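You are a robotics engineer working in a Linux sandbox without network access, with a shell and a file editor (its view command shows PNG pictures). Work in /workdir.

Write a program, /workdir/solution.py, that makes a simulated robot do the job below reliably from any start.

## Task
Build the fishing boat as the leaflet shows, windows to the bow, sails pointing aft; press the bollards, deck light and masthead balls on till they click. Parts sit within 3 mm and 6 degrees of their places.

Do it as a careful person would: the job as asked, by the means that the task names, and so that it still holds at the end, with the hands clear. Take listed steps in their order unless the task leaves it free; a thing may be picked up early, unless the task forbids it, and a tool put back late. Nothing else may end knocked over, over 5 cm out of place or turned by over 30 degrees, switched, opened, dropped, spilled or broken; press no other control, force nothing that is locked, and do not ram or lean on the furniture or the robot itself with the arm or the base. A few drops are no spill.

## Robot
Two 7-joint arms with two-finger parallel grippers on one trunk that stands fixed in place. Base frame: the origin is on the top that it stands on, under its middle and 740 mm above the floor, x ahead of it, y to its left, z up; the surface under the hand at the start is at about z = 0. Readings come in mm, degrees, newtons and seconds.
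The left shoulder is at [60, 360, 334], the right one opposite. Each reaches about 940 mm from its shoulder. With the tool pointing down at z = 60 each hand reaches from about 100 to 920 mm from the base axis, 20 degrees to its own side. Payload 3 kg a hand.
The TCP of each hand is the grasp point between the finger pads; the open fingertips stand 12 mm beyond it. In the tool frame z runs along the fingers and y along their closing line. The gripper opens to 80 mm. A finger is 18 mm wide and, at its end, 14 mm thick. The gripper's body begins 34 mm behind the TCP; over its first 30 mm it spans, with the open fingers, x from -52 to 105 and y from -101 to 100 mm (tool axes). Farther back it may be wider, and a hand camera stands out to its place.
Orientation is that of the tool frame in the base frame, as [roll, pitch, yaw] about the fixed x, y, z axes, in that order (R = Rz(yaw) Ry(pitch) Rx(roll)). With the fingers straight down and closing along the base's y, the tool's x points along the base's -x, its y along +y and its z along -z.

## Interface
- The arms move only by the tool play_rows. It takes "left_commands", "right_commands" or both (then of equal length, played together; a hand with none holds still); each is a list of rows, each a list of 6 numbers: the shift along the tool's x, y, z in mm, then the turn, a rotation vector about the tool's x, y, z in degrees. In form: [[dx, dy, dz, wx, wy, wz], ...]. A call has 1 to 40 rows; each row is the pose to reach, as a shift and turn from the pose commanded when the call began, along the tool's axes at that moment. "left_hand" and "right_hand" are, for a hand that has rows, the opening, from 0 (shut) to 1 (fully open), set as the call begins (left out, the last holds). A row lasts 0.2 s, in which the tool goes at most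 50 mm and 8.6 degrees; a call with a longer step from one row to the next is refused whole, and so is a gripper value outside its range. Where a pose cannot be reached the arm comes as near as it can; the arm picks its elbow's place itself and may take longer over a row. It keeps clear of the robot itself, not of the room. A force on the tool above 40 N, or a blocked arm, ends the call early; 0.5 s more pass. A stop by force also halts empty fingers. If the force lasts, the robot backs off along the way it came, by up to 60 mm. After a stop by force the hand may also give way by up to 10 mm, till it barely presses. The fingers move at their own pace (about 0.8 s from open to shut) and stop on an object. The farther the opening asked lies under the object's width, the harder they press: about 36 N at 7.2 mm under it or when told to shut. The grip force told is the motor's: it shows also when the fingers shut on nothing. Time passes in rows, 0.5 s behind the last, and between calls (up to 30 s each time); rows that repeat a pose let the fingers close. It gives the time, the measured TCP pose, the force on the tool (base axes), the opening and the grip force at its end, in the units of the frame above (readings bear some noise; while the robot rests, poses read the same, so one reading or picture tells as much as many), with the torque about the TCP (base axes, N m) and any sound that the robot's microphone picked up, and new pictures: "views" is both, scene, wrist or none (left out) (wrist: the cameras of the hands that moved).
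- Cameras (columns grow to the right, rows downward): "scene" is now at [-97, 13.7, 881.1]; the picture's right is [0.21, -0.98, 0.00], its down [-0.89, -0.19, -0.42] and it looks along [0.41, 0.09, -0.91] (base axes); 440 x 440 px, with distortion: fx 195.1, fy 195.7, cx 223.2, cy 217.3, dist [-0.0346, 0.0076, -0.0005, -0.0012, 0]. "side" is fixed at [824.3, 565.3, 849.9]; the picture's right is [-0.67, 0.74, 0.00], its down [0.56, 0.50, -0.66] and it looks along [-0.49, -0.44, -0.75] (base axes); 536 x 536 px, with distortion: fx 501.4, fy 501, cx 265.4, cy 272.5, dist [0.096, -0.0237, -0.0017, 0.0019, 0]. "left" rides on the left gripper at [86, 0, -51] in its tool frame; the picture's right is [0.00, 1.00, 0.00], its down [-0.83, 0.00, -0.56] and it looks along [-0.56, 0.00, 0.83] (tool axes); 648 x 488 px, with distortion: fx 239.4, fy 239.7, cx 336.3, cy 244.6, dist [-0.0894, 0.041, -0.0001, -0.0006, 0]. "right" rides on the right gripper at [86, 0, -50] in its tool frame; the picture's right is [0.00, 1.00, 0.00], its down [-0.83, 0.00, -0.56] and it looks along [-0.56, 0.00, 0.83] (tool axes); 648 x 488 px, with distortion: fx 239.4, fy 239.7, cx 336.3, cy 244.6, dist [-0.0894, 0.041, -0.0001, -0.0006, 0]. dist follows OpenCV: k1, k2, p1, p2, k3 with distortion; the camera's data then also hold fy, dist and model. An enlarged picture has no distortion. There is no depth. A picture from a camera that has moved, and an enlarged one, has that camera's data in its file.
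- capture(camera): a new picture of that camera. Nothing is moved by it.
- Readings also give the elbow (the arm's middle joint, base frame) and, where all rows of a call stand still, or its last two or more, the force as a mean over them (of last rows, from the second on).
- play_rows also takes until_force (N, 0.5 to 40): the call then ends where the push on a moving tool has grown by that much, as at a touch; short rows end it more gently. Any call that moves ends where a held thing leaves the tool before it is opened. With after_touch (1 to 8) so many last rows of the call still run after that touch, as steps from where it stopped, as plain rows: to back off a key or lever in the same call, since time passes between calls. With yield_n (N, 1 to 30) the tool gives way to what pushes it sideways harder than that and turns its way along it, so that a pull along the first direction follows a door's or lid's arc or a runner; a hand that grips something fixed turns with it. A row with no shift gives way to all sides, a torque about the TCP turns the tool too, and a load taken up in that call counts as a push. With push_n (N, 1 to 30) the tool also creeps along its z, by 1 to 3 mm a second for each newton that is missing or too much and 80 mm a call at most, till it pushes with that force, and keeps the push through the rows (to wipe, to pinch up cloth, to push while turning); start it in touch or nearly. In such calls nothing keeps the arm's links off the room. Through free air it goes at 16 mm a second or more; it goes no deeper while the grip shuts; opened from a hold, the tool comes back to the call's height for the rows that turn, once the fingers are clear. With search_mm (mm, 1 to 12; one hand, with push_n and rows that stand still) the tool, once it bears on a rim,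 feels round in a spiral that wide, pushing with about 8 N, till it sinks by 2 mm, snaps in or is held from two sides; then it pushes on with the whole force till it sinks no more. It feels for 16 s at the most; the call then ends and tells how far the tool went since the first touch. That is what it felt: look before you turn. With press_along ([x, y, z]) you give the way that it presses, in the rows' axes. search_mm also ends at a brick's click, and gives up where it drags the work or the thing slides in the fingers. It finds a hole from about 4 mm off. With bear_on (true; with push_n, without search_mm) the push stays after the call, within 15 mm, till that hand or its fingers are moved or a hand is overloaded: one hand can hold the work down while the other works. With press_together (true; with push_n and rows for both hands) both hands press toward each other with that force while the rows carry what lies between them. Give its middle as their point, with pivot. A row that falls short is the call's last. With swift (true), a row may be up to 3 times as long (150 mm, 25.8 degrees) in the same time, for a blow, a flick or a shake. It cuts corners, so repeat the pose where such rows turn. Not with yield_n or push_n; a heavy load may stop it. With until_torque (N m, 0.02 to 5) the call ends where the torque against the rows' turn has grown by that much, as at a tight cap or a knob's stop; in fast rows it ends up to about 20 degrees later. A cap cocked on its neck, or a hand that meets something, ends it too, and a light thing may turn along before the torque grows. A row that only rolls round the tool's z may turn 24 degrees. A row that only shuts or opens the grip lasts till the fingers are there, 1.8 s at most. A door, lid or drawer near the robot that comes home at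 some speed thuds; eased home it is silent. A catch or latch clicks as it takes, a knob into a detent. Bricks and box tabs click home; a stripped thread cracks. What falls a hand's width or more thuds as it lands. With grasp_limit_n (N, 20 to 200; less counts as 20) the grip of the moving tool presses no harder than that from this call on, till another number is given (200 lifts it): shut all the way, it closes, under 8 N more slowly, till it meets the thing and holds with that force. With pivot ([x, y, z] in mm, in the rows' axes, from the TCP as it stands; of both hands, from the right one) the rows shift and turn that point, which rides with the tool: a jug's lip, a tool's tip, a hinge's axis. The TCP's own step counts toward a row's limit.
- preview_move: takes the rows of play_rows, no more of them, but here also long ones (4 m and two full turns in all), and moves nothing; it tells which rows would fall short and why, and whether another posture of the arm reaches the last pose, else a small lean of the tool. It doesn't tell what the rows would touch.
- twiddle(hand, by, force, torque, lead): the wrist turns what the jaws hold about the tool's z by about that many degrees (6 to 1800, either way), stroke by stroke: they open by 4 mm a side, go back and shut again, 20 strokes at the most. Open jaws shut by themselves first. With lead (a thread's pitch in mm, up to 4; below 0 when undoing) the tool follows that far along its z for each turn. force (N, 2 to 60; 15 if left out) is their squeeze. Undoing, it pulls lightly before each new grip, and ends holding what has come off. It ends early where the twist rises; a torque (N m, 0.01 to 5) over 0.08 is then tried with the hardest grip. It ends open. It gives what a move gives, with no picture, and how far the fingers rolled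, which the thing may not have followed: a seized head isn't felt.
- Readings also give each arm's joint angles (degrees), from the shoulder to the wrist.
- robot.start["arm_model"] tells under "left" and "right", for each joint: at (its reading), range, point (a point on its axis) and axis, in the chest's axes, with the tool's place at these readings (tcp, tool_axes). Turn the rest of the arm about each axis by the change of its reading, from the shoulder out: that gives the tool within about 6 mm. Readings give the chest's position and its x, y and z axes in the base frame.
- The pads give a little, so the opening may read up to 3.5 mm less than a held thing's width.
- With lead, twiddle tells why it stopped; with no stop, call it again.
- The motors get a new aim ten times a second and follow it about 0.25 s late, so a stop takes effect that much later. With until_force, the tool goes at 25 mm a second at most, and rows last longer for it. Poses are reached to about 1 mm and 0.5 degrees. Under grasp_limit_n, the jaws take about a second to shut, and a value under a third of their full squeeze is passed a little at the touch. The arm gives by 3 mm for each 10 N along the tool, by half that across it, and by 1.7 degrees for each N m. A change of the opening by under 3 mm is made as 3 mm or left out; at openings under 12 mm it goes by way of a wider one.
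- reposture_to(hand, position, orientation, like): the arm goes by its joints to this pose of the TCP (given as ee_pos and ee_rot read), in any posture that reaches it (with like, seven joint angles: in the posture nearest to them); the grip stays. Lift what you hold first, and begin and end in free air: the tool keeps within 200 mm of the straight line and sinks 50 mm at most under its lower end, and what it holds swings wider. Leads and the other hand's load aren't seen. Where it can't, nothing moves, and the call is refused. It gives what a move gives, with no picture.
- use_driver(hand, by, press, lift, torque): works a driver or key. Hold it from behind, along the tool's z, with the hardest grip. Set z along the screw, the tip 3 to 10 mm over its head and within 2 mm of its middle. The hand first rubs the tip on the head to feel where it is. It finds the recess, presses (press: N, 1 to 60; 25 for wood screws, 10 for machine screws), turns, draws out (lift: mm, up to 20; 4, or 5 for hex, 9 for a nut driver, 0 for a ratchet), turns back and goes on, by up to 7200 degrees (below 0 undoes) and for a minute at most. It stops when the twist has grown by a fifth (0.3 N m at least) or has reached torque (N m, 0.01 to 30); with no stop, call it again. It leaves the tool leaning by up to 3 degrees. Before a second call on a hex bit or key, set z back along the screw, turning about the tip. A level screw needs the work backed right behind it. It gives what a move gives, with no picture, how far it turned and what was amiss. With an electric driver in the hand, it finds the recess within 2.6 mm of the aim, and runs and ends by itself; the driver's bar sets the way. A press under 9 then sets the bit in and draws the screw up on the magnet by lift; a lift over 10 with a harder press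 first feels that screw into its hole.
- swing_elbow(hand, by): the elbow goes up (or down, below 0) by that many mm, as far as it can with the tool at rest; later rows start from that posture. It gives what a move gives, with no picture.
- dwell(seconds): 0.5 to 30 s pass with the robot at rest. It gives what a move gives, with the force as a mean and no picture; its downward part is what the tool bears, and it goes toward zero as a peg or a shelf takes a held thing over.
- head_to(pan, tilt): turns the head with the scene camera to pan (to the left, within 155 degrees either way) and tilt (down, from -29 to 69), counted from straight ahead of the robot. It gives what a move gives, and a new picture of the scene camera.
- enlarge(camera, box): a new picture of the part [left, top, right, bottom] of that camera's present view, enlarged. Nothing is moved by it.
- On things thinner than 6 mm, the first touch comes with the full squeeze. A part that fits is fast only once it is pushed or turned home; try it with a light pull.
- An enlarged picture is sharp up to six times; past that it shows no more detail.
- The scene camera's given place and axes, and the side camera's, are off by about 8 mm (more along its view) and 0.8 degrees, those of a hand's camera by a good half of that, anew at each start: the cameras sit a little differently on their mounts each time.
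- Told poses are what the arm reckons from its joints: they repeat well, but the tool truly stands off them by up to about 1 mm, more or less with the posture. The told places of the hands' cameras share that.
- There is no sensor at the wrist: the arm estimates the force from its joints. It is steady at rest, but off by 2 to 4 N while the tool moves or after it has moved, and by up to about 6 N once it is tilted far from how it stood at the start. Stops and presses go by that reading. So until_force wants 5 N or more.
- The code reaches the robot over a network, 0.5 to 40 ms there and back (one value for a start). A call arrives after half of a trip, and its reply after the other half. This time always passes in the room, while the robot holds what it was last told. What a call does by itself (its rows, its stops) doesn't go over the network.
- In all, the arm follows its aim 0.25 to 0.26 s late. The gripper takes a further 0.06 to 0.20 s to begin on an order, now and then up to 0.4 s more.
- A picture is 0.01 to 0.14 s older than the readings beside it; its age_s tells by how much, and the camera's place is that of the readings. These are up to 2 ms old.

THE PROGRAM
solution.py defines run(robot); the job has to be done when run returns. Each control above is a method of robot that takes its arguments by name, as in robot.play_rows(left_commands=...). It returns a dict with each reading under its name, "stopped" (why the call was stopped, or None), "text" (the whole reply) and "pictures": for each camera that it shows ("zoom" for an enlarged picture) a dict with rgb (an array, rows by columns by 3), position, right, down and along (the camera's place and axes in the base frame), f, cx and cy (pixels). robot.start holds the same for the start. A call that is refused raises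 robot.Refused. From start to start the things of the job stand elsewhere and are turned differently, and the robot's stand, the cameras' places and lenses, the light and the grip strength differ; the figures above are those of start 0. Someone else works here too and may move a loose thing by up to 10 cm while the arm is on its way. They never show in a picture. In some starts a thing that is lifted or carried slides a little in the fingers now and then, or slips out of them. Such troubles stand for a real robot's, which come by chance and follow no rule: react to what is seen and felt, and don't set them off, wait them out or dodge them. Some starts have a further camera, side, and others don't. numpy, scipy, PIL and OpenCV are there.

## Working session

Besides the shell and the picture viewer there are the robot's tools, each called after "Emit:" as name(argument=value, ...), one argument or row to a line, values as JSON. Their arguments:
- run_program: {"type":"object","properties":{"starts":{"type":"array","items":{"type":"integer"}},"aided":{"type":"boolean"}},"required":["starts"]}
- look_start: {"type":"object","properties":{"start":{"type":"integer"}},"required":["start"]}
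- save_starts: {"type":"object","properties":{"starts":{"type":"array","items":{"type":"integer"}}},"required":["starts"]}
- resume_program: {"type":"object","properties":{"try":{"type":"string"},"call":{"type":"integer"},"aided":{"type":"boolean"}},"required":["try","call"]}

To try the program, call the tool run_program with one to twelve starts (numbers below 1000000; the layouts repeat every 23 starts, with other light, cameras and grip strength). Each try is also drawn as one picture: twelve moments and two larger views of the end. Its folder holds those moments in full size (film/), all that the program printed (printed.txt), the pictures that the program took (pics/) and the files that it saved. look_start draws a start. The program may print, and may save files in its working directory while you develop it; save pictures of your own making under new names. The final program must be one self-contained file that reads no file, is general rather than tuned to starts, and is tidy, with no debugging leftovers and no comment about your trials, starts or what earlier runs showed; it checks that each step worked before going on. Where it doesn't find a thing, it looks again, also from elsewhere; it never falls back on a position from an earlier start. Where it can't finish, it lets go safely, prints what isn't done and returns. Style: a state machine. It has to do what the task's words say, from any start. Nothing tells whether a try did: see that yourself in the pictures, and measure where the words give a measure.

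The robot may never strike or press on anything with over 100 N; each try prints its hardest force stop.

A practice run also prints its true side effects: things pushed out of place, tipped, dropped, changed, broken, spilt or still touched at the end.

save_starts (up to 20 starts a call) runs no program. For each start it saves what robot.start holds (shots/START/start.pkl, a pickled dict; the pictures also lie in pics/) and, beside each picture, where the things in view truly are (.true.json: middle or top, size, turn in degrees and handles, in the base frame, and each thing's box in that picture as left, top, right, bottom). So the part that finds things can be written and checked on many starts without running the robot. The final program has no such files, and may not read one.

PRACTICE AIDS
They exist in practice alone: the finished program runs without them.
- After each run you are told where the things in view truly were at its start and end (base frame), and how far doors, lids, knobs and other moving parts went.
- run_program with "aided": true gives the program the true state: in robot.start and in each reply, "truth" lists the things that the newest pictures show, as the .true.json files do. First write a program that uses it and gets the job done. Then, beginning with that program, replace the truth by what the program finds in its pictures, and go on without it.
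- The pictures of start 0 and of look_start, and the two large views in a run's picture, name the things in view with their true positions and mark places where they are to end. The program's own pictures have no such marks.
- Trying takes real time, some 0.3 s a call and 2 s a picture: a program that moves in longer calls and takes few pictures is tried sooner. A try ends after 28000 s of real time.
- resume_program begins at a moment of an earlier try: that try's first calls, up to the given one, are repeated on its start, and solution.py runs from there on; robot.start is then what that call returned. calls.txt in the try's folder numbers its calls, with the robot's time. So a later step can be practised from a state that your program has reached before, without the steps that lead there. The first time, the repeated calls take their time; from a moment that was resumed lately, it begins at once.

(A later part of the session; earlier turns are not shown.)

```bash
cd /workdir && cat > /tmp/e1.py <<'EOF'
import sys; sys.path.insert(0,'dev')
from ed import *
# D
sub('h_hand.py','''        self.play(self.rows(goal, step), opening, **options)
        return gap(self.pose, goal) < 2
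''','''        stopped = self.play(self.rows(goal, step), opening, **options)["stopped"]
        return gap(self.pose, goal) < (2 if stopped else 5)
''')
sub('h_hand.py','''        rise, self.way_out = max(self.way_out - self.pose[2, 3], 0), -np.inf
        return rise < 1 or self.glide(raised(self.pose, rise, self.lean), 12, **options)
''','''        rise = self.way_out - self.pose[2, 3]
        free = rise < 1 or self.glide(raised(self.pose, rise, self.lean), 12, **options)
        self.way_out = -np.inf
        return free
''')
sub('h_hand.py','''    def release(self, opening):
''','''    def still_holds(self):
        """Lets the fingers shut after a slip; tells whether the part has only twisted between them."""
        self.held_width = 0.0
        self.play(STANDSTILL, 0)
        self.held_width = self.opening
        return self.opening > 1.2

    def release(self, opening):
''')
between('h_hand.py','class Slipped(Trouble):','class Hand:','''class Slipped(Trouble):
    """The held part has left the fingers, or twisted between them."""


''')
sub('h_hand.py','raise Slipped(self)','raise Slipped(f"a part slipped in the {self.name} hand")')
# C
between('i_scout.py','def faced(views, part, pose):','def leaning(','')
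sub('i_scout.py','''    def identify(self, hand, point, radius):
''','''    def faced(self, views, part, pose):
        """The pose, turned end for end if the part's tokens say so; in doubt, the way that it was known to stand."""
        kind, ends = part.kind, 2 * (part.kind.flip == UPENDED)
        if not kind.flip or (ends and kind not in self.tumbled):
            return pose
        known = 0 if part.pose is None else 0.1 * round(pose[:3, ends] @ part.pose[:3, ends])
        return kind.flipped(pose) if facing(views, kind, pose) + known < 0 else pose

    def identify(self, hand, point, radius):
''')
sub('i_scout.py','part.put(faced([view], part, best.pose))','part.put(self.faced([view], part, best.pose))')
sub('i_scout.py','pose, found = faced([view]','pose, found = self.faced([view]')
sub('i_scout.py','part.put(faced(views, part, best.pose)','part.put(self.faced(views, part, best.pose)')
# A, D
sub('j_builder.py','''            hand.release(hold["opening"])
            raise Trouble("the grip missed the part")
        if not hand.withdraw(**({"until_force": 14} if parent else {})):
''','''            hand.release(hold["opening"])
            self.world.refused[hand.arm].append(self.transfer.pick.posture)
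            raise Trouble("the grip missed the part")
        if not hand.withdraw(**({"until_force": 14} if parent else {})) and parent:
''')
# B
between('j_builder.py','    def free_hands(self):','    def finish(self):','''    def recover(self):
        """Gets the hands into free air, notes a part that has slipped, and picks the job up from what is known."""
        hand = self.hand
        if isinstance(self.trouble, Slipped) and hand.load:
            self.scout.tumbled.add(self.part.kind)
            if hand.still_holds():
                return State.PUT_DOWN
            hand.load = None
            self.miss(self.part, hand.pose[:3, 3], 80.0)
        for hand in self.hands.values():
            hand.withdraw()
        return State.LOOK_ROUND if self.uncalibrated else State.SEARCH

    def put_down(self):
        """Lowers the held part till it touches, however it hangs: over a free spot, unless it is low down already."""
        hand, part = self.hand, self.part
        if hand.way_out == -np.inf:
            with contextlib.suppress(Blocked):
                self.replan_place([self.free_spots()])
                self.go(self.transfer.place, self.transfer.idle)
            hand.dive()
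        hand.glide(shifted(hand.pose, -hand.pose[2, 3] * UP), 3, until_force=8)
        hand.let_go(self.transfer.hold["width"] + PICK_PLAY, part.pose)
        return self.miss(part, hand.pose[:3, 3], 80.0)

    def give_up(self):
        """Puts down what is held, and tells what is not done."""
        with contextlib.suppress(Trouble):
            self.recover()
            if self.hand and self.hand.load:
                self.put_down()
        print(f"Not done: {', '.join(step.name for step in self.todo)} ({self.trouble}).")
        return State.FINISH

''')
sub('j_builder.py','''    GIVE_UP = enum.auto()
''','''    PUT_DOWN = enum.auto()
    GIVE_UP = enum.auto()
''')
sub('j_builder.py','raise Trouble("no way to put the part down")','raise Blocked("no way to put the part down")')
EOF
python3 /tmp/e1.py; cat dev/p2.py; echo ------; cat dev/k3.py; echo -----; cat dev/tail.py
```

```text
import sys; A=sys.argv[1:]; sys.argv=['x']; exec(open('/workdir/dev/replay.py').read().split("if __name__")[0])
import io
LOG=io.StringIO()
class R: n=0; t=0; f=None
REC=R
def load(n):
    d=json.loads(open(rundir(n)+'/snaps.jsonl').readline())
    b=Builder(Fake(n)); restore(b.world,d); W=b.world
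    if int(n.split('_')[0])<13: W.table[:,1]=W.table[:,1]
    for h in b.hands.values(): W.postures[h.arm]=np.array(d['hands'][h.name]['q']); W.openings[h.arm]=80
    b.scout.bare[:]=True
    return b
def routes(b,T):
    W=b.world; part=T.part
    h=b.hands[T.pick.arm]; o=W.other(h.arm)
    r0=find_route(W,o,T.idle,b.hands[o].spheres()); W.postures[o]=T.idle
    W.openings[h.arm]=T.hold['opening']
    r1=find_route(W,h.arm,T.pick.posture,h.spheres())
    W.postures[h.arm]=T.pick.posture; h.load=part; h.grip=T.hold['grip']; part.parent=None; h.stand(shifted(T.pick.pose,APPROACH*UP)); W.openings[h.arm]=T.hold['width']
    r2=find_route(W,h.arm,T.place.posture,h.spheres(),[part]); h.load=None
    W.postures[h.arm]=T.place.posture
    return ' '.join('NOROUTE' if x is None else str(len(x)) for x in (r0,r1,r2))
def offline(n,only=None):
    b=load(n); W=b.world; tries=0; t00=time.time()
    if only: b.cramped={}
    else:
        for _ in range(2):
            st=b.survey(); _print(n,'cramped',[s.name for s in STEPS if W.parts[s] in b.cramped],'%.0fs'%(time.time()-t00),flush=True)
            if st is State.PLAN: break
            rs=[b.planner.rim_grip(a,b.planner.idles(a)[0]) for a in W.arms]; _print(n,'SLIDE',b.slide,[r and round(r.cost,1) for r in rs]); W.hull.put(shifted(W.hull.pose,b.slide))
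    while b.todo:
        t0=time.time(); T=None
        if not only or only in b.step.name:
            T=b.next_transfer()
            dt=time.time()-t0; t0=time.time()
            msg=routes(b,T)+' %.1fs'%(time.time()-t0) if T else ''
            if VERB or not T or T.targets.aside or 'NOR' in msg or T.cost>19 or dt>25: _print(n,b.step.name[:14].ljust(14),tr(T) if VERB else tr(T).split(' q ')[0],'%.1fs'%dt,msg,flush=True)
        if T and T.targets.aside and tries<6: T.part.put(T.targets.poses[T.place.index]); b.cramped.pop(T.part,None); tries+=1; continue
        s=b.step
        if T is None and (not only or only in s.name) and s not in b.put_off: b.put_off.add(s); continue
        tries=0; W.parts[s].put(W.hull.pose@frame(s.seat),W.hull); b.todo.remove(s); b.put_off=set()
    _print(n,'total %.0fs'%(time.time()-t00),flush=True)
VERB=0
if __name__=='__main__':
    only=None
    for a in A:
        if a=='v': VERB=1
        elif a[0].isalpha(): only=a
        else: offline(a,only)
------
exec(open('/workdir/dev/p2.py').read().split("def routes")[0])
b=load(A[0]); W=b.world; P=b.planner; part=next(p for s,p in W.parts.items() if s.name==A[1]); bare=b.scout.cells[b.scout.bare]
others={o:(frame(-1000*UP),None) for o in W.parts.values() if o is not part}
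H=W.hull.pose
with W.supposing(others):
    for name,pose in (('as is',H),('gone',shifted(H,-1000*UP)),('turn+15',H@frame(yaw=15)),('turn+25',H@frame(yaw=25))):
        with W.supposing({W.hull:(pose,None)}):
            t0=time.time(); T=P.transfer(part,P.free_spots(part,bare),P.rough_picks(part))
            _print(name,tr(T)[:190],'%.0fs'%(time.time()-t0))
            if T: _print('   hand room',P.hand_room(T.hold['tool'][None],APPROACH,T.hold['opening'],lean=ROUGH_LEAN),'tool z',T.hold['tool'][:3,2].round(2).tolist(),'y',T.hold['tool'][:3,1].round(2).tolist())
-----

# ======== development harness
import pickle, time, traceback, json, sys
np.set_printoptions(precision=1,suppress=True,linewidth=220)
OPT=dict(stop=None)
_print=print
LOG=None
def print(*a,**k):
    if LOG is None: _print(*a,**k)
    else: _print(*a,file=LOG); LOG.flush()
NOTES=[]
class Rec:
    def __init__(s,robot):
        s._r=robot; s.Refused=robot.Refused; s.start=robot.start; s.n=0; s.t=robot.start['time']; s.truth=robot.start.get('truth')
        s.f=open('calls.pkl','wb') if not hasattr(type(robot),'offline') else None
        s._dump('start',{},robot.start)
    def _dump(s,name,k,r):
        if s.f is None: return
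        if isinstance(r,dict):
            r=dict(r); r['pictures']={c:{a:b for a,b in p.items() if a!='rgb'} for c,p in r.get('pictures',{}).items()}
        pickle.dump((s.n,name,k,r),s.f); s.f.flush()
    def __getattr__(s,name):
        fn=getattr(s._r,name)
        def call(**k):
            s.n+=1
            try: r=fn(**k)
            except s.Refused as e:
                s._dump(name,k,str(e)); print(f'   [{s.n}] REFUSED',name,e); raise
            s._dump(name,k,r); s.t=r.get('time',s.t)
            if r.get('truth'): s.truth=r['truth']
            if name=='play_rows':
                h='left' if 'left_commands' in k else 'right'
                o={a:b for a,b in k.items() if not a.endswith('commands')}; rows=k[h+'_commands']
                extra=[l for l in r['text'].split('\n') if not l.startswith(('left_','right_','time','chest','head pan','left joints','right joints','stops so far'))]
                print(f'   [{s.n}] {h[0]} rows{len(rows)}',np.array(rows[-1]),' '.join(f'{a}={np.round(b,2)}' for a,b in o.items()),'->',r[h+'_ee_pos'],'F',r[h+'_ft_force'],'w',r[h+'_grip_width'],r[h+'_grip_force'],' '.join(extra)[:330])
            elif r.get('stopped'): print(f'   [{s.n}] STOPPED',name,r['stopped'])
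            return r
        return call
REC=None
def say(*a): print(f'[{REC.n}]',*a)
def pp(P): return 'None' if P is None else '(%.2f %.2f %.2f | yaw %.1f lean %.1f)'%(*P[:3,3],yaw_of(P),lean_of(P))
def kname(k):
    return next((s.name for s in STEPS if s.kind is k),None) or {id(HULL):'hull',id(RACK):'rack',id(LEAFLET):'leaflet'}.get(id(k),'?')
def spy(owner,name,show):
    fn=owner[name] if isinstance(owner,dict) else getattr(owner,name)
    def w(*a,**k):
        t0=time.process_time(); r=fn(*a,**k); m=show(r,*a,**k)
        if m: say(f'  {name}:',m,'%.1fs'%(time.process_time()-t0))
        return r
    if isinstance(owner,dict): owner[name]=w
    else: setattr(owner,name,w)
G=globals()
def sg(r): return f'{kname(r.kind)} {pp(r.pose)} cover {r.cover:.2f} share {r.share:.2f}'
spy(G,'examine',lambda r,*a,**k:sg(r) if r.cover>0 else None)
spy(G,'ringed',lambda r,*a:f'{r:.2f}')
spy(G,'settle',lambda r,*a,**k:sg(r) if r.kind in(HULL,RACK,LEAFLET) else None)
spy(G,'calibrate',lambda r,h,*a:f'{h.name} {pp(r)} corr {np.round(h.correction[:3,3],2).tolist()} {np.round(spin_of(h.correction),2).tolist()} mount {np.round(h.mount[:3,3],2).tolist()}')
spy(Router,'find',lambda r,s:f'{s.arm.name} '+('NONE' if r is None else f'{len(r)} legs p{s.patience:.1f} to {np.round(s.ends[1])} tcp {np.round(s.tools[1][:3,3])}'))
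def find_route(*a): return Router(*a).find()
spy(Scout,'track',lambda r,s,v,t:None if r is None else f'{kname(t.kind)} {r} {pp(t.pose)}')
spy(Scout,'identify',lambda r,s,h,p,rad:f'{p} r{rad:.0f} '+('' if r else 'STRANGER'))
spy(Scout,'next_target',lambda r,s,*a:f'{r} missing {[k.name for k,p in s.world.parts.items() if p.pose is None]}')
def tr(r):
    if r is None: return 'NONE'
    g=r.hold['grip']; return f'{"ASIDE "+kname(r.part.kind)+" " if r.targets.aside else ""}{r.pick.arm.name} cost {r.cost:.1f} (pick {r.pick.cost:.1f} place {r.place.cost:.1f}) w{r.hold["width"]:.0f}/{r.hold["opening"]:.0f} grip {g[:3,3]}{(six_of(inverse(g)@r.hold["stance"]).round().astype(int).tolist()) if r.targets.aside else ""} tilt {slant(g):.0f} slant {slant(r.pick.pose):.0f}/{slant(r.place.pose):.0f} q {np.round(r.pick.posture)} -> {np.round(r.place.posture)} z {r.place.pose[2,3]:.0f} idle {r.idle[0]:.0f}'
spy(Planner,'transfer',lambda r,*a,**k:tr(r))
_tri=Scout.triangulate
def _t(views,part,pose):
    r=_tri(views,part,pose); say('  triangulate:',len(views),pp(r),'' if r is None else np.round((inverse(views[-1].tool)@r)[:3,3],2).tolist()); return r
Scout.triangulate=staticmethod(_t)
spy(Hand,'creep',lambda r,h,q:f'{r} q {np.round(h.world.postures[h.arm])} for {np.round(q)}')
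spy(Scout,'find_again',lambda r,s,h,p:pp(p.pose))
_mg=Scout.measure_grip
FITS=[]; _fit=fit
def fit(*a,**k):
    r=_fit(*a,**k); FITS.append(r[1]); del FITS[:-2]; return r
def _m(s,h,**k):
    g=h.grip; t0=time.process_time(); r=_mg(s,h,**k); P=h.load.pose; Q=h.pose@inverse(g); pads=(h.pose@PAD_MIDDLE)[:3,3]; y=h.pose[:3,1]; x=unit(np.cross(y,UP)); A=np.c_[x,y,np.cross(x,y)]
    d=P@inverse(Q); G['MG']=six=np.r_[(carry(d,pads)-pads)@A,spin_of(d)@A]
    say('  measure_grip:',np.round(six,1).tolist(),'share',' '.join('%.2f'%f for f in FITS[-2:]),'part',pp(P),'%.1fs'%(time.process_time()-t0)); return r
Scout.measure_grip=_m
spy(Scout,'measure_seat',lambda r,s,*a:f'{pp(r)} hull {pp(s.world.hull.pose)}')
spy(Scout,'measure_fitted',lambda r,s,h,st,*a:f'{len(h)} cover {r.cover:.2f} share {r.share:.2f} off {np.round(s.world.parts[st].local[:3,3]-st.seat,2).tolist()} {np.round(spin_of(s.world.parts[st].local),1).tolist()}')
def snapshot(b):
    W=b.world; names={id(p):s.name for s,p in W.parts.items()}; names.update({id(W.hull):'hull',id(W.rack):'rack',id(W.leaflet):'leaflet'})
    L=lambda P:None if P is None else np.asarray(P).tolist()
    return dict(things={names[id(t)]:(L(t.local),names.get(id(t.parent))) for t in [W.hull,W.rack,W.leaflet,*W.parts.values()]},table=L(W.table),clutter=[L(c.shape.solids[0]) for c in W.clutter],
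        hands={h.name:dict(correction=L(h.correction),mount=L(h.mount),green=L(h.green),q=L(W.postures[h.arm]),grip=L(h.grip),load=names.get(id(h.load))) for h in b.hands.values()},strangers=[(L(p),float(r)) for p,r in b.scout.strangers],head=L(b.scout.head_correction),bare=np.packbits(b.scout.bare).tobytes().hex(),
        done=[s.name for s in STEPS if s not in getattr(b,'todo',STEPS)],call=REC.n)
def restore(W,d):
    by={s.name:p for s,p in W.parts.items()}; by.update(hull=W.hull,rack=W.rack,leaflet=W.leaflet)
    for n,(P,par) in d['things'].items(): by[n].local=None if P is None else np.array(P); by[n].parent=by.get(par)
    W.table=np.array(d['table']); W.clutter=[fixture([np.array(c)]) for c in d['clutter']]; W.unknown=0.0
    return by
EV=None
def state_of(b):
    W=b.world; d=snapshot(b); d.pop('bare'); d['open']={a.name:W.openings[a] for a in W.arms}; d['hand']=b.hand and b.hand.name; d['step']=b.step.name if b.todo else None
    d['tumbled']=[kname(k) for k in b.scout.tumbled]
    if b.transfer: d['planned']=b.transfer.hold['grip'].copy(); d['part']=next(s.name for s,p in W.parts.items() if p is b.transfer.part)
    return d
_look=Hand.look
def look(h,*a,**k):
    v=_look(h,*a,**k); v.call=REC.n
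    if EV: pickle.dump(dict(what='look',by=h.name,state=G.get('STATE'),green=v.green,caller=[f.name for f in traceback.extract_stack(limit=6)],**state_of(B)),EV); EV.flush()
    return v
Hand.look=look
def watch_states():
    for st in State:
        if st is State.DONE: continue
        def make(name,fn):
            def w(b):
                step=b.step.name if getattr(b,'todo',None) else ''
                say('==',name,step,'t=%.0f'%REC.t); G['STATE']=name
                if name=='plan' and REC.f:
                    open('snaps.jsonl','a').write(json.dumps(snapshot(b))+'\n')
                    if not getattr(b,'shown',0):
                        b.shown=1
                        for s,p in b.world.parts.items(): print('     ',s.name,pp(p.pose))
                        print('      table',b.world.table.ravel(),'clutter',[(c.shape.low,c.shape.high) for c in b.world.clutter])
                if OPT['stop'] and OPT['stop'](name,step): return State.DONE
                try: return fn(b)
                except Trouble as e: say('BLOCKED',e); NOTES.append(f'[{REC.n}] {name}: {e}'[:110]); raise
            return w
        setattr(Builder,st.name.lower(),make(st.name.lower(),getattr(Builder,st.name.lower())))
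watch_states()
DROPS={}
def load_name(h): return next((s.name for s,p in h.world.parts.items() if p is h.load),None)
def force_drop(h):
    DROPS.pop(load_name(h)); say('FORCED DROP',load_name(h),pp(h.load.pose))
    REC.play_rows(**{h.name+'_commands':STANDSTILL*3,h.name+'_hand':min(1,(h.opening+7)/80)})
    h.play(STANDSTILL,0)
_wd=Hand.withdraw
def wd(h,**o):
    d=DROPS.get(load_name(h))
    if d and d[0]=='lift' and G.get('STATE')=='take':
        h.glide(raised(h.pose,min(d[1],h.way_out-h.pose[2,3]),h.lean),12,**o); force_drop(h)
    return _wd(h,**o)
Hand.withdraw=wd
_rp=Hand.reposture
def rp(h,q):
    r=_rp(h,q); d=DROPS.get(load_name(h))
    if r and d and d[0]=='carry' and G.get('STATE')=='carry':
        d[1]-=1
        if d[1]<=0: force_drop(h)
    return r
Hand.reposture=rp
def run(robot):
    global REC,LOG,EV
    REC=Rec(robot); t0=time.time()
    if REC.f: LOG=open('log.txt','w'); EV=open('events.pkl','wb')
    b=G['B']=Builder(REC)
    if OPT.get('drops'):
        rng=np.random.default_rng(int(abs(robot.start['pictures']['scene']['rgb'].sum()))%100000+OPT.get('seed',0))
        for group in OPT['drops']:
            DROPS[str(rng.choice(group))]=['lift',rng.uniform(35,75)] if rng.random()<OPT.get('lift',0.5) else ['carry',int(rng.integers(1,3))]
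        say('DROPS',DROPS)
    try:
        if OPT.get('resume'):
            d=OPT['resume']; by=restore(b.world,d); REC.n=d['call']
            for h in b.hands.values():
                e=d['hands'][h.name]; h.correction,h.mount,h.green=(np.array(e[k]) for k in('correction','mount','green'))
                if e['load']: h.load,h.grip=by[e['load']],np.array(e['grip'])
            b.scout.strangers=[(np.array(p),r) for p,r in d['strangers']]; b.scout.head_correction=np.array(d['head']); b.uncalibrated=[]; b.scout.bare=np.unpackbits(np.frombuffer(bytes.fromhex(d['bare']),np.uint8))[:len(b.scout.bare)]>0; b.overview=b.scout.head_view(robot.start['pictures']['scene']) if 'scene' in robot.start['pictures'] else None
            b.todo=[s for s in STEPS if s.name not in d['done']]
            b.run(State.SURVEY)
        else: b.run()
    except Exception:
        if hasattr(type(robot),'offline'): raise
        print(traceback.format_exc()); NOTES.append('CRASH '+traceback.format_exc()[-300:])
    say('END sim %.0f real %.0f cpu %.0f'%(REC.t,time.time()-t0,time.process_time()))
    _print('left',len(b.todo),'real %.0f'%(time.time()-t0),'|',len(NOTES),'; '.join(NOTES[-4:]))
```

```bash
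cd /workdir && sed -n 1,95p src/e_arm.py; grep -n "def raised" -A8 src/a_geometry.py;  grep -n "def tool_pose" -A6 src/*.py
```

```text
# ---------------------------------------------------------------- the arms' kinematics

UPPER_ARM = np.array([82.5, 0.0, 316.0])
FOREARM = np.array([-82.5, 0.0, 384.0])
WRIST_TO_TOOL = np.array([-88.0, 0.0, 207.0])
FINGERS_DOWN = np.diag([-1.0, 1.0, -1.0])
CAMERA_MOUNT = frame([86, 0, -51], rotation=spin([0, -34, 0]) @ spin([0, 0, 90]))
TOOL = 6
FINGERTIP = 12.0

# A sphere that rides on a link. It has to keep `room` from things, and the robot keeps it a `berth` from itself.
# `jaw` tells which way the gripper's opening moves it.
SPHERE = np.dtype([("link", int), ("at", float, 3), ("radius", float), ("room", float), ("berth", float),
                   ("jaw", float)])
# The right arm as rods of spheres: link, the rod's two ends in that link's axes, radius, room, berth.
ARM_RODS = [
    (0, (0, 0, -190), (0, 0, -120), 60, 0, 34), (0, (0, -10, -80), (0, -78, 0), 58, 0, 34),
    (1, (0, 78, 0), (0, 10, 80), 58, 0, 34), (1, (0, 0, 120), (0, 0, 190), 58, 8, 34),
    (2, (0, 0, 215), (35, 20, 270), 58, 10, 36), (2, (82, 20, 316), (82, 62, 316), 56, 10, 36),
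    (3, (0, -20, 0), (0, -62, 0), 56, 10, 36), (3, (-40, -25, 45), (-82, 0, 100), 58, 10, 36),
    (4, (0, 0, -250), (0, 10, -210), 58, 10, 36), (4, (0, 50, -185), (0, 55, -175), 45, 10, 36),
    (4, (0, 76, -150), (0, 94, -45), 34, 10, 36), (4, (0, 45, 0), (0, 82, 0), 50, 10, 36),
    (5, (0, 0, 0), (-45, 0, 0), 50, 8, 36), (5, (-88, 0, -42), (-88, 0, 25), 47, 8, 36),
    (6, (0, 0, -145), (0, 0, -130), 46, 6, 34),
    *((6, (12 * x, 45 * y, -127), (9 * x, 66 * y, -123), 24, 4, 34) for x in (1, -1) for y in (1, -1)),
    (6, (0, -80, -98), (0, 80, -98), 23, 3, 35), (6, (0, -81, -76), (0, 81, -76), 23, 3, 35),
    (6, (0, -82, -55), (0, 82, -55), 21, 2, 35), (6, (-10, -93, -42), (-10, 93, -42), 8, 2, 35),
    (6, (10, -93, -42), (10, 93, -42), 8, 2, 35), (6, (-42, -10, -50), (-42, 10, -50), 12, 1, 33),
    (6, (-40, 0, -60), (-40, 0, -72), 18, 1, 33), (6, (35, 0, -97), (72, 0, -70), 10, 4, 26),
    (6, (87, -4, -55), (87, 4, -55), 21, 4, 26),
]
# One finger's spheres: x, y from the pad's face, z, radius.
FINGER_SPHERES = ([(x, y, z, 3) for x in (-6, 0, 6) for y in (3, 11) for z in (-3, 3, 9)]
                  + [(x, y, z, 6.5) for x in (-4, 4) for y, z in ((12, -9), (16, -16), (19, -23), (19, -30))])
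SPHERES = np.array(
    [(link, centre, radius, room, berth, 0) for link, a, b, radius, room, berth in ARM_RODS
     for centre in np.linspace(a, b, 1 + math.ceil(math.dist(a, b) / (0.9 * radius)))]
    + [(TOOL, (x, jaw * y, z), radius, 1, 35, jaw) for jaw in (1, -1) for x, y, z, radius in FINGER_SPHERES], SPHERE)
HAND = SPHERES[SPHERES["link"] == TOOL]


def hand_centres(poses, openings):
    """Where the hand's spheres are (n, spheres, 3) at the tool poses."""
    at = np.tile(HAND["at"], (len(poses), 1, 1))
    at[..., 1] += np.multiply.outer(openings, HAND["jaw"]) / 2
    return at @ poses[:, :3, :3].transpose(0, 2, 1) + poses[:, None, :3, 3]


def finger_shape():
    """One finger as its camera sees it, the pad's face at y = 0."""
    side = [(8.8, -5.1), (8.8, 8.7), (7.9, 10.8), (5.8, 11.7)]
    outline = side + [(-x, z) for x, z in side[::-1]]
    stem = np.array([rectangle(18, 7.3, -5.1, 0, 11.9), rectangle(21, 13.7, -22.4, 0, 18.9),
                     rectangle(21, 13.7, -35, 0, 18.9)])
    return Shape([plate(outline, 0, 9.5)], plain=[plate(outline, 9.5, 14.3), stem], step=0.5)


FINGER = finger_shape()
PALM = Shape(plain=[block(40, 202, -120, -34)])


def finger_poses(opening):
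    return [frame(yaw=yaw) @ frame([0, opening / 2, 0]) for yaw in (0, 180)]


def rotations(axis, degrees):
    """Rotation matrices about the y (1) or z (2) axis for an array of angles."""
    radians = np.radians(degrees)
    out = np.zeros(radians.shape + (3, 3))
    a, b = (axis + 1) % 3, (axis + 2) % 3
    out[..., axis, axis] = 1
    out[..., a, a] = out[..., b, b] = np.cos(radians)
    out[..., b, a], out[..., a, b] = np.sin(radians), -np.sin(radians)
    return out


def tool_pose(xyz, yaw, tilt=0.0):
    """The tool with its fingers down, turned about the vertical; a positive tilt lifts its camera."""
    return frame(xyz, yaw) @ frame(rotation=FINGERS_DOWN @ spin([0, tilt, 0]))


class Arm:
    """Forward and inverse kinematics of one arm; joint angles in degrees, one posture to a row."""

    def __init__(self, name, start):
        model = start["arm_model"][name]
        self.name = name
        self.side = np.sign(model["axis"][0][2])
        self.shoulder = np.round(np.add(start["chest position"], model["point"][0]))
        self.low, self.high = np.array(model["range"], float).T
        self.spheres = SPHERES.copy()
        self.spheres["at"][SPHERES["link"] < TOOL, 1] *= self.side
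        self.bulk = self.spheres[SPHERES["radius"] > 15]

    def opened(self, opening):
47:def raised(poses, heights, lean=0.0):
48-    """The poses moved up; with a lean, they also draw back against the way that their z points."""
49-    out = poses.copy()
50-    out[..., :3, 3] += np.asarray(heights)[..., None] * (UP - lean * poses[..., :3, 2] * [1, 1, 0])
51-    return out
52-
53-
54-def inverse(pose):
55-    return frame(-pose[:3, 3] @ pose[:3, :3], rotation=pose[:3, :3].T)
src/e_arm.py:77:def tool_pose(xyz, yaw, tilt=0.0):
src/e_arm.py-78-    """The tool with its fingers down, turned about the vertical; a positive tilt lifts its camera."""
src/e_arm.py-79-    return frame(xyz, yaw) @ frame(rotation=FINGERS_DOWN @ spin([0, tilt, 0]))
src/e_arm.py-80-
src/e_arm.py-81-
src/e_arm.py-82-class Arm:
src/e_arm.py-83-    """Forward and inverse kinematics of one arm; joint angles in degrees, one posture to a row."""
```

```bash
cd /workdir && ls runs | grep -E "^0(2[6-9]|3[01])" | tr '\n' ' '; cat > dev/m1.py <<'EOF'
exec(open('/workdir/dev/p2.py').read().split("def routes")[0])
ims=[]
for n in A:
    b=load(n); W=b.world; S=1.1
    im=np.full((520,620,3),255,np.uint8)
    px=lambda P:np.c_[(60-P[:,1])*S,(430-P[:,0])*S].astype(np.int32)
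    for t in W.things([W.head]):
        for s in t.shape.solids:
            P=carry(t.pose,s.reshape(-1,3))
            cv2.polylines(im,[cv2.convexHull(px(P))],True,(0,0,0) if t not in W.parts.values() else (200,0,0),1)
    for x,y,r,_,_ in W.body[:2]: cv2.circle(im,tuple(px(np.array([[x,y]]))[0].tolist()),int((r+35)*S),(0,0,255),1)
    for s,p in W.parts.items():
        if p.parent is None: cv2.putText(im,s.name.split()[-1][:5],tuple(px(p.pose[None,:3,3])[0].tolist()),0,0.4,(0,120,0),1)
    cv2.putText(im,n,(5,15),0,0.6,(0,0,0),1)
    ims.append(im)
cv2.imwrite('v/a.png',np.hstack(ims))
EOF
python3 dev/m1.py 30_3 31_61 31_68
```

```text
026_start4 027_start4 028_start5 029_start0 029_start1 029_start11 029_start2 029_start21 029_start3 029_start4 029_start5 029_start6 029_start7 029_start8 029_start9 030_start10 030_start12 030_start13 030_start14 030_start15 030_start16 030_start17 030_start18 030_start19 030_start20 030_start22 030_start3 031_start48 031_start49 031_start53 031_start56 031_start59 031_start60 031_start61 031_start62 031_start63 031_start64 031_start68 031_start69 
```

View /workdir/v/a.png

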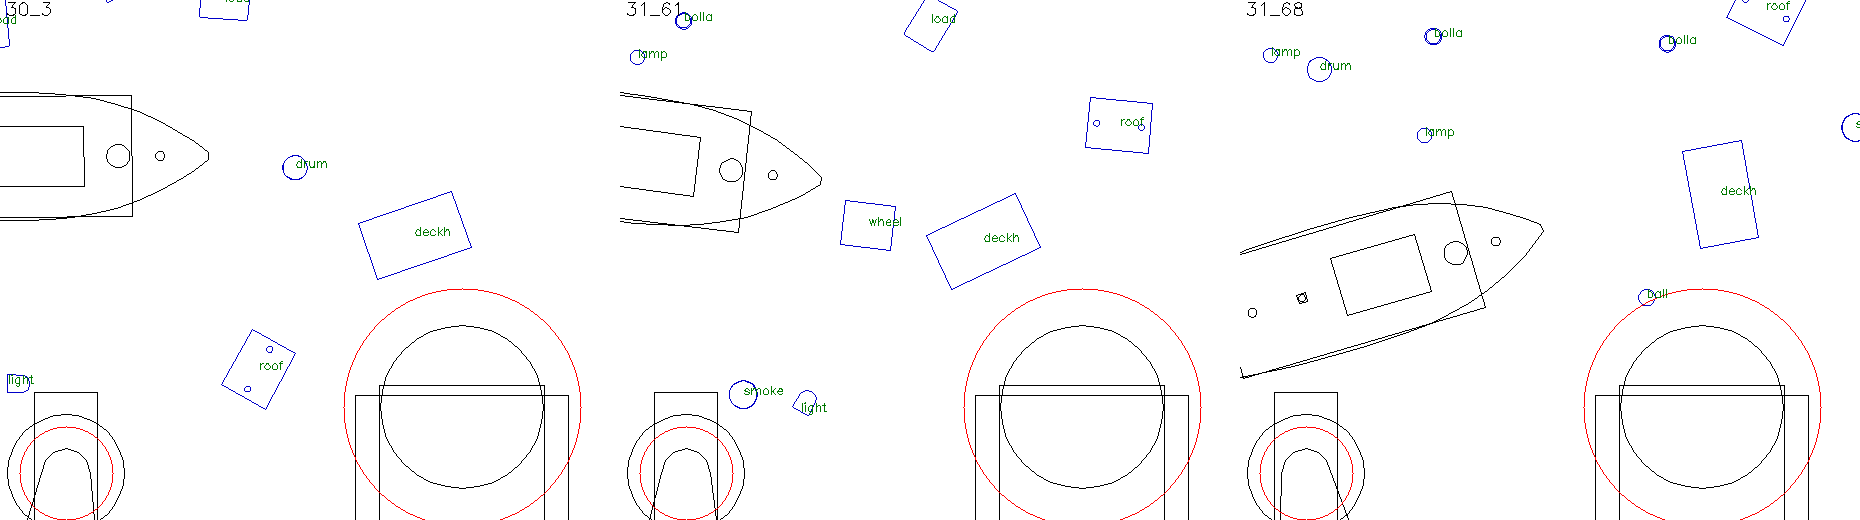

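```bash
cd /workdir && cp -r src bak/src_14 && cat > /tmp/e2.py <<'EOF'
import sys; sys.path.insert(0,'dev')
from ed import *
sub('f_world.py','[(0, 0, 74, 78, 78), (-50','[(0, 0, 73, 45, 78), (-50')
sub('g_plan.py','''RIM_OPENING = 68.0''','''SHOVE = 50.0            # how far a part is pushed where no hand can take it
RIM_OPENING = 68.0''')
sub('g_plan.py','''                 ("width", float), ("opening", float), ("lean", float), ("sound", bool)])''',
'''                 ("width", float), ("opening", float), ("lean", float), ("sound", bool), ("shoves", bool)])''')
sub('g_plan.py','''    bottoms = hand_centres(aims @ askew @ tilted, found["opening"])[..., 2] - HAND["radius"] - HAND["room"]
    aims = raised(aims, np.maximum(carry(like, kind.shape.corners)[:, 2].min() + 0.6 - bottoms.min(1), 0))
''','''    floor = carry(like, kind.shape.corners)[:, 2].min()
    aims = raised(aims, np.maximum(floor - hand_bottoms(aims @ askew @ tilted, found["opening"]), 0))
''')
sub('g_plan.py','''def level_sides(part):''','''def hand_bottoms(poses, openings):
    """The highest floor that the hand clears at each tool pose."""
    return (hand_centres(poses, openings)[..., 2] - HAND["radius"] - HAND["room"]).min(1) - 0.6


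def level_sides(part):''')
sub('g_plan.py','''def crowding(room''','''def shoves(part, way):
    """The picks that put the back of an open finger behind a part, to push it that way."""
    corners, middle = carry(part.pose, part.shape.corners), carry(part.pose, part.shape.middle)
    behind = middle + way * (np.min((corners - middle) @ way) - 5)
    options = grid([0, 15, -15, 24, -24, 30, -30, 40], [1, -1], span(16, 8), span(4, 4))
    heading = math.degrees(math.atan2(way[1], way[0]))
    tools = np.array([tool_pose(behind, heading - 90 * jaw + skew, tilt) @ frame([offset, -jaw * FINGER_BACK, -6])
                      for tilt, jaw, skew, offset in options])
    found = np.zeros(len(options), PICK)
    found["width"], found["opening"], found["lean"], found["shoves"] = 80 - RELEASE_PLAY, 80, ROUGH_LEAN, True
    found["tool"] = raised(tools, corners[:, 2].min() - hand_bottoms(tools, found["opening"]))
    found["stance"] = found["grip"] = inverse(part.pose) @ found["tool"]
    found["cost"] = np.abs(options) @ [1 / 15, 0, 1 / 6, 1 / 3]
    return found[(found["tool"] @ [0, 0, FINGERTIP, 1])[:, 2] < middle[2]]


def crowding(room''')
between('g_plan.py','    def hull_slide(self, part, bare):',None,'''    def cost_alone(self, part, bare, places=None):
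        """What it would cost to set a part aside with the other parts gone, and things in those places."""
        gone = {other: (frame(-1000 * UP), None) for other in self.world.parts.values() if other is not part}
        with self.world.supposing(gone | (places or {})):
            return self.cost_aside(part, bare)

    def hull_slide(self, part, bare):
        """The shift of the hull that frees a part which it shuts in, or None."""
        world, hull = self.world, self.world.hull
        skin = carry(hull.pose, HULL.shape.surface(8))
        shifts = [shift for shift in circle(HULL_SLIDE, 0, count=12)
                  if world.clearance(skin + shift, 10, world.riders(hull)).min() > 8]
        shifts.sort(key=lambda shift: -np.linalg.norm(skin + shift - part.pose[:3, 3], axis=1).min())
        costs = [self.cost_alone(part, bare, {hull: (shifted(hull.pose, shift), None)}) for shift in shifts[:5]]
        return shifts[np.argmin(costs)] if min(costs, default=np.inf) < np.inf else None

    def shoving(self, part, bare):
        """A transfer that pushes a part over the table to where it is easiest to take, or None."""
        skin, found = carry(part.pose, part.shape.surface(6)), []
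        for way in circle(1, 0, count=24):
            group, stops = shoves(part, way), np.linspace(0, SHOVE * way, 4)[1:]
            room = np.min([self.hand_room(group["tool"], APPROACH, 80, lean=ROUGH_LEAN),
                           *(self.hand_room(frame(stop) @ group["tool"], 0, 80, [part]) for stop in stops)], 0)
            group["cost"] += crowding(room)
            rest = Targets(shifted(part.pose, stops[-1])[None], np.zeros(1), np.zeros(1), aside=True)
            if np.any(room > 0) and self.world.clearance(np.concatenate(skin + stops[:, None]), 5, [part]).min() > 2:
                found.append(self.transfer(part, rest, [group[room > 0]]))
        found = sorted(filter(None, found), key=lambda transfer: transfer.cost)[:6]
        return min(found, default=None, key=lambda transfer: transfer.cost + min(
            self.cost_alone(part, bare, {part: (transfer.targets.poses[0], None)}), 100))
''')
sub('e_arm.py','FINGERTIP = 12.0\n','FINGERTIP, FINGER_BACK = 12.0, 54.3     # how far an open finger reaches along the tool\'s z and y\n')
sub('j_builder.py','''            self.slide = planner.hull_slide(part, bare)
            if self.slide is not None:
''','''            self.slide = planner.hull_slide(part, bare) if planner.cost_alone(part, bare) == np.inf else None
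            if self.slide is not None:
''')
EOF
python3 /tmp/e2.py; cat > dev/m2.py <<'EOF'
exec(open('/workdir/dev/p2.py').read().split("def routes")[0])
for n,name in zip(A[::2],A[1::2]):
    b=load(n); W=b.world; P=b.planner; part=next(p for s,p in W.parts.items() if name in s.name); bare=b.scout.cells[b.scout.bare]
    t0=time.time(); _print(n,name,pp(part.pose),'alone',P.cost_alone(part,bare),'%.0fs'%(time.time()-t0))
    ca=P.cost_alone
    def spy_ca(p,bare,pl=None):
        r=ca(p,bare,pl); _print('    to',pl[p][0][:2,3],'%.1f'%r); return r
    P.cost_alone=spy_ca
    t0=time.time(); T=P.shoving(part,bare); _print('  shove',tr(T)[:200],T and T.targets.poses[0][:2,3],'%.0fs'%(time.time()-t0))
    if T: _print('   tool z',T.hold['tool'][:3,2].round(2).tolist(),'y',T.hold['tool'][:3,1].round(2).tolist(),T.hold['tool'][:3,3],'room',P.hand_room(T.hold['tool'][None],APPROACH,80,[part],lean=ROUGH_LEAN))
EOF
python3 build.py dev/tail.py dev/opt.py; head -5 dev/replay.py | cut -c1-200; python3 dev/m2.py 31_68 "fore masthead" 30_3 "deck light" 31_61 smokestack
```

```text
import sys,pickle,glob
sys.path.insert(0,'/workdir')
import build, cv2
from mont import mont
exec(compile(build.text(['/workdir/dev/tail.py']),'/workdir/dev/_all.py','exec')); open('/workdir/dev/_all.py','w').write(build.text(['/workdir/dev/tail.py']))
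31_68 fore masthead (159.46 -309.96 -0.00 | yaw 0.0 lean 0.0) alone 39.70256487356132 3s
  shove NONE None 1s
30_3 deck light (81.13 53.42 8.00 | yaw -90.7 lean 90.0) alone 27.35526454500193 8s
    to [81.1  3.4] 43.2
    to [68.2  5.1] inf
    to [106.1  10.1] 28.4
    to [94.1  5.1] 38.8
    to [116.5  18.1] 26.5
    to [124.4  28.4] 27.7
  shove ASIDE deck light right cost 19.0 (pick 10.7 place 7.0) w73/80 grip [ -7.4 -37.  -51. ][0, 0, 0, 0, 0, 0] tilt 109 slant 40/40 q [ 29.  39.  51. 125.   1.  56.  51.] -> [ 77.  32.   1. 128.  36.  55.   [116.5  18.1] 27s
   tool z [-0.56, -0.31, -0.77] y [-0.48, 0.87, 0.0] [ 45.4 105.3  15.4] room [8.]
31_61 smokestack (71.25 -52.12 -0.00 | yaw 0.0 lean 0.0) alone 11.559999880072901 5s
    to [96.3 -8.8] 10.5
    to [71.3 -2.1] 14.2
    to [106.6 -16.8] 10.0
  shove ASIDE smokestack left cost 16.1 (pick 9.0 place 6.4) w73/80 grip [-32.6 -64.2  15.4][0, 0, 0, 0, 0, 0] tilt 40 slant 40/40 q [ 27.  44.  54. 122.  -5.  57.  55.] -> [ 80.  32.  -0. 127.  37.  55.  19. [96.3 -8.8] 15s
   tool z [-0.56, 0.32, -0.77] y [0.5, 0.87, 0.0] [  38.7 -116.3   15.4] room [8.]
```

```bash
cd /workdir && cat > dev/m3.py <<'EOF'
exec(open('/workdir/dev/p2.py').read().split("def routes")[0])
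b=load(A[0]); W=b.world; P=b.planner; part=next(p for s,p in W.parts.items() if A[1] in s.name); bare=b.scout.cells[b.scout.bare]
def worst(T,op=80):
    c=hand_centres(T[None],np.array([op]))[0]
    r=np.array([W.room(c[None,k:k+1],HAND[k:k+1],[part])[0] for k in range(len(HAND))]); k=r.argmin()
    return r[k].round(1),HAND['at'][k],c[k]
for way in circle(1,0,count=24):
    g=shoves(part,way); stops=np.linspace(0,SHOVE*way,4)
    rs=np.array([W.room(hand_centres(frame(s)@g['tool'],g['opening']),HAND,[part]) for s in stops]); r=rs.min(0); k=r.argmax()
    if r[k]>-15: _print(way.round(2)[:2],len(g),rs[:,k],'appr',P.hand_room(g['tool'][k:k+1],APPROACH,80,lean=ROUGH_LEAN),'slant %.0f'%slant(g['tool'][k]),*worst(frame(stops[rs[:,k].argmin()])@g['tool'][k]))
with W.supposing({o:(frame(-1000*UP),None) for o in W.parts.values() if o is not part}):
    T=P.transfer(part,P.free_spots(part,bare),P.rough_picks(part)); _print(tr(T)[:150]); _print(worst(T.hold['tool'],T.hold['opening']),T.hold['tool'].round(2))
EOF
python3 dev/m3.py 31_68 "fore masthead"; cat > dev/m4.py <<'EOF'
exec(open('/workdir/dev/p2.py').read().split("def routes")[0])
for n in A:
    b=load(n); W=b.world; P=b.planner; bare=b.scout.cells[b.scout.bare]
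    _print(n,[(s.name,p.pose[:2,3].round().tolist(),round(P.cost_alone(p,bare),1)) for s,p in W.parts.items() if p.parent is None and p.pose[0,3]<200])
EOF
python3 dev/m4.py 30_3 30_15
```

```text
[-0.3  1. ] 210 [-5.9 -6.6 -8.2 -7.3] appr [-5.9] slant 24 -8.2 [-42. -10. -50.] [ 166.6 -333.8   78. ]
[-0.5  0.9] 210 [-6.  -6.1 -6.  -5.2] appr [-6.] slant 24 -6.1 [-4. 12. -9.] [ 238.  -375.7   25.1]
[-0.7  0.7] 210 [-5.7 -6.5 -1.2 -4.9] appr [-5.7] slant 40 -6.5 [  4. -12.  -9.] [ 254.1 -350.    24.8]
[-0.9  0.5] 210 [ -4.5  -7.7  -8.3 -10.8] appr [-4.5] slant 40 -10.8 [ 6. 11.  9.] [ 129.2 -295.3   12.3]
[ 0.5 -0.9] 210 [-10.1  -5.6  -7.9  -9.6] appr [-10.1] slant 24 -10.1 [ 87.  -4. -55.] [ 240.4 -217.4   30.1]
ASIDE fore masthead ball left cost 39.7 (pick 36.2 place 3.5) w15/80 grip [ 7.5  0.  15.4][-2, -27, -3, 5, 0, -5] tilt 50 slant 50/50 q [60. 43. 12. 9
(np.float64(-1.3), array([ 87.,   4., -55.]), array([ 168.9, -334. ,  117.4])) [[  -0.5   -0.6   -0.6  182.3]
 [  -0.4    0.8   -0.5 -327.9]
 [   0.8    0.    -0.7   15.4]
 [   0.     0.     0.     1. ]]
30_3 [('cabin roof', [94.0, -175.0], np.float64(10.0)), ('deck light', [81.0, 53.0], np.float64(27.4)), ('green side lamp', [177.0, 403.0], np.float64(21.1))]
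30_15 [('smokestack', [71.0, -52.0], np.float64(11.1)), ('deck light', [72.0, -114.0], np.float64(18.7)), ('mast collar', [152.0, 146.0], np.float64(6.6)), ('fore masthead ball', [161.0, 288.0], inf)]
```

```bash
cd /workdir && grep -l make_room runs/03[01]*/log.txt; python3 - <<'EOF'
import sys; sys.path.insert(0,'dev')
from ed import *
sub('g_plan.py','grid([0, 15, -15, 24, -24, 30, -30, 40], [1, -1], span(16, 8), span(4, 4))','grid([0, 15, -15, 28, -24, 40, 46, 50], [1, -1], span(16, 8), span(4, 4))')
EOF
python3 dev/m3.py 31_68 "fore masthead" | head -8;  python3 dev/m2.py 31_68 "fore masthead" 30_15 "fore masthead"
```

```text
runs/031_start61/log.txt
runs/031_start68/log.txt
[-0.3  1. ] 240 [-6.  -5.6 -6.1 -6.3] appr [-6.] slant 46 -6.3 [ 87.   4. -55.] [ 161.4 -325.3  116. ]
[-0.5  0.9] 240 [-5.4 -5.4 -5.2 -2.5] appr [-5.4] slant 46 -5.4 [  4. -12.  -9.] [ 247.7 -388.8   24.3]
[-0.7  0.7] 240 [-5.5 -5.5 -5.  -3.5] appr [-5.5] slant 46 -5.5 [  4. -12.  -9.] [ 259.6 -374.1   24.3]
[-0.9  0.5] 240 [ -4.5  -7.7  -8.3 -10.8] appr [-4.5] slant 40 -10.8 [ 6. 11.  9.] [ 129.2 -295.3   12.3]
[ 0.5 -0.9] 240 [-10.1  -5.6  -7.9  -9.6] appr [-10.1] slant 24 -10.1 [ 87.  -4. -55.] [ 240.4 -217.4   30.1]
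[ 0.7 -0.7] 240 [-11.  -11.8 -12.1 -11. ] appr [-11.] slant 46 -12.1 [ 87.  -4. -55.] [ 133.  -290.1  116. ]
ASIDE fore masthead ball left cost 39.7 (pick 36.2 place 3.5) w15/80 grip [ 7.5  0.  15.4][-2, -27, -3, 5, 0, -5] tilt 50 slant 50/50 q [60. 43. 12. 9
(np.float64(-1.3), array([ 87.,   4., -55.]), array([ 168.9, -334. ,  117.4])) [[  -0.5   -0.6   -0.6  182.3]
31_68 fore masthead (159.46 -309.96 -0.00 | yaw 0.0 lean 0.0) alone 39.70256487356132 3s
  shove NONE None 2s
30_15 fore masthead (160.76 287.82 0.00 | yaw -0.0 lean 0.0) alone inf 2s
  shove NONE None 1s
```

```bash
cd /workdir && sed -i 's/^def worst/for o in W.parts.values():\n    if o is not part and o.parent is None: o.put(frame(-1000*UP))\ndef worst/' dev/m3.py && sed -i 's/^    t0=time.time(); _print(n,name/    for o in W.parts.values():\n        if o is not part and o.parent is None: o.put(frame(-1000*UP))\n    t0=time.time(); _print(n,name/' dev/m2.py && python3 dev/m3.py 31_68 "fore masthead" 2>&1| head -9 | cut -c1-160; python3 dev/m3.py 30_15 "fore masthead" 2>&1| head -8| cut -c1-160;  python3 dev/m2.py 31_68 "fore masthead" 30_15 "fore masthead"
```

```text
[0. 1.] 240 [-7.7 -8.4 -6.7 -9.7] appr [-7.7] slant 50 -9.7 [  0.  81. -76.] [ 212.5 -229.4   63.8]
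[-0.3  1. ] 240 [ 0.3 -1.3 -3.7 -3.7] appr [0.6] slant 46 -3.7 [ 87.   4. -55.] [ 163.8 -323.8  116. ]
[-0.5  0.9] 240 [ 0.6  0.6  0.6 -2.3] appr [4.6] slant 46 -2.3 [  -9.   66. -123.] [ 203.  -196.    94.1]
[-0.7  0.7] 240 [ 0.6  0.6 -2.1 -3.5] appr [8.] slant 46 -3.5 [ 6. 11.  9.] [ 133.4 -288.2   13.2]
[-0.9  0.5] 240 [ -4.5  -7.7  -8.3 -10.8] appr [-4.5] slant 40 -10.8 [ 6. 11.  9.] [ 129.2 -295.3   12.3]
[ 0.5 -0.9] 240 [-10.1  -5.6  -7.9  -9.6] appr [-10.1] slant 24 -10.1 [ 87.  -4. -55.] [ 240.4 -217.4   30.1]
[ 0.7 -0.7] 240 [-11.  -11.8 -12.1 -11. ] appr [-11.] slant 46 -12.1 [ 87.  -4. -55.] [ 133.  -290.1  116. ]
ASIDE fore masthead ball left cost 39.7 (pick 36.2 place 3.5) w15/80 grip [ 7.5  0.  15.4][-2, -27, -3, 5, 0, -5] tilt 50 slant 50/50 q [60. 43. 12. 9
(np.float64(-1.3), array([ 87.,   4., -55.]), array([ 168.9, -334. ,  117.4])) [[  -0.5   -0.6   -0.6  182.3]
[0.9 0.5] 240 [ -9.6 -10.8 -11.8 -12.6] appr [-9.6] slant 40 -12.6 [  0.   60.8 -76. ] [237.9 272.5  73.6]
[0.7 0.7] 240 [ -0.1  -5.4  -8.4 -10.6] appr [-0.1] slant 40 -10.6 [-40.   0. -72.] [221.6 220.6  44.8]
[0.5 0.9] 240 [-5.  -8.2 -9.5 -8.3] appr [-5.] slant 46 -9.5 [  0.  81. -76.] [236.3 289.   68. ]
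[0.3 1. ] 240 [ -8.2  -8.2  -8.4 -10.9] appr [-8.2] slant 46 -10.9 [ 87.   4. -55.] [132.8 288.1 116. ]
[0. 1.] 240 [-12.4 -12.1 -12.2 -12.1] appr [-12.4] slant 24 -12.4 [ 59.7   0.  -79. ] [241.4 209.3  63.2]
[-0.7 -0.7] 240 [-12.5 -12.3 -12.1 -12.6] appr [-12.5] slant 24 -12.6 [ 87.   4. -55.] [239.3 205.3  30.1]
[-0.5 -0.9] 240 [-12.1 -13.  -12.2 -12.4] appr [-12.1] slant 24 -13.0 [ 53.5   0.  -83.5] [259.5 257.9  69.8]
[-0.3 -1. ] 240 [-10.1 -11.1 -11.1 -12.1] appr [-10.1] slant 50 -12.1 [   0.    0. -130.] [263.6 292.4  98.5]
31_68 fore masthead (159.46 -309.96 -0.00 | yaw 0.0 lean 0.0) alone 39.70256487356132 3s
  shove NONE None 1s
30_15 fore masthead (160.76 287.82 0.00 | yaw -0.0 lean 0.0) alone inf 2s
  shove NONE None 1s
```

```bash
cd /workdir && cat dev/x8.py | head -30; cat dev/k4.py | head -30; cat dev/opt.py; grep -h "robot's body" runs/031_start68/log.txt | head -3 | cut -c1-420
```

```text
OPT['stop']=None
def _search(b):
    G['STATE']='test'
    mid=carry(b.world.hull.pose,DECK*UP)
    for hand in list(b.hands.values())[::-1]:
        for side in ((-1,0.3),(0.1,-1),(0.1,1)):
            for d in (180,380):
                try:
                    if b.go_and_look(mid,d,[hand],slants=(30,20),side=side,skip=[b.world.hull]): b.scout.wide(hand)
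                except Trouble as e: say('BLOCKED',e)
    return State.DONE
Builder.search=_search
ATTEMPTS=5
# model room at the poses where the robot stopped for its own body
exec(open('/workdir/dev/ev.py').read())
def nm(s): return f'L{s["link"]}' if s['link']<6 else 'finger' if s['jaw'] else 'cam' if s['at'][0]>80 else 'brk' if s['at'][0]>30 else 'conn' if s['at'][0]<-30 else 'palmlow' if s['radius']==8 else 'palm' if s['at'][2]>-100 else 'flange'
for run in runs(*A):
    try: C=calls_of(run)
    except Exception: continue
    st=C[0][3]; W=World(st); seen=set()
    for n,name,k,r in C[1:]:
        if name!='play_rows' or not isinstance(r,dict) or 'would meet' not in r['text']: continue
        h='left' if 'left_commands' in k else 'right'; a=next(a for a in W.arms if a.name==h); o=W.other(a)
        key=tuple(np.round(np.array(r[h+'_ee_pos'])/3))
        if key in seen: continue
        seen.add(key)
        S=a.opened(r[h+'_grip_width']); S=S[S['link']>2]; q=np.array(r[h+'_joint angles']); c=a.centres(q,S)[0]; x,y,z=c.T; out=[]
        for j,(rx,ry,rad,lo,hi) in enumerate(W.body):
            g=np.sqrt((x-rx)**2+(y-ry)**2+(z-np.clip(z,lo,hi))**2)-rad-S['radius']-S['berth']; i=g.argmin(); out.append((round(g[i],1),f'rod{(j-1)%4 if j else "P"}{"" if not j else "RL"[(j-1)//4]} {nm(S[i])} r{np.hypot(x-rx,y-ry)[i]:.0f} z{z[i]:.0f} a{np.degrees(np.arctan2(y-ry,x-rx))[i]:.0f}'))
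        _print(run,n,h[0],r['text'].split('would meet')[1][5:16],'q4 %.0f'%q[3],[f'{g} {t}' for g,t in sorted(out)[:2]])
OPT['stop']=None
ATTEMPTS=30
   [635] r rows8 [-21.5  -1.3  29.1   0.1  -0.2   0.1] until_force=10 -> [180.3, -320.1, 42.6] F [3.0, -0.3, 0.9] w 68.6 0.1 right hand out of reach, approached as far as the arm can: row 3 (row 3: the arm would meet the robot's body; short by 3.0 mm and 0.0 degrees)
   [644] r rows8 [-20.4  -0.5  29.1  -0.1   0.    0.1] until_force=10 -> [187.4, -321.9, 46.0] F [2.4, -0.9, 3.0] w 79.6 0.1 right hand out of reach, approached as far as the arm can: row 2 (row 2: the arm would meet the robot's body; short by 3.0 mm and 0.0 degrees)
   [653] r rows8 [-22.   -0.8  29.3  -0.1   0.1  -0. ] until_force=10 -> [182.5, -329.4, 38.0] F [3.3, -0.5, 0.6] w 79.6 0.0 right hand out of reach, approached as far as the arm can: row 5 (row 5: the arm would meet the robot's body; short by 7.0 mm and 0.0 degrees)
```

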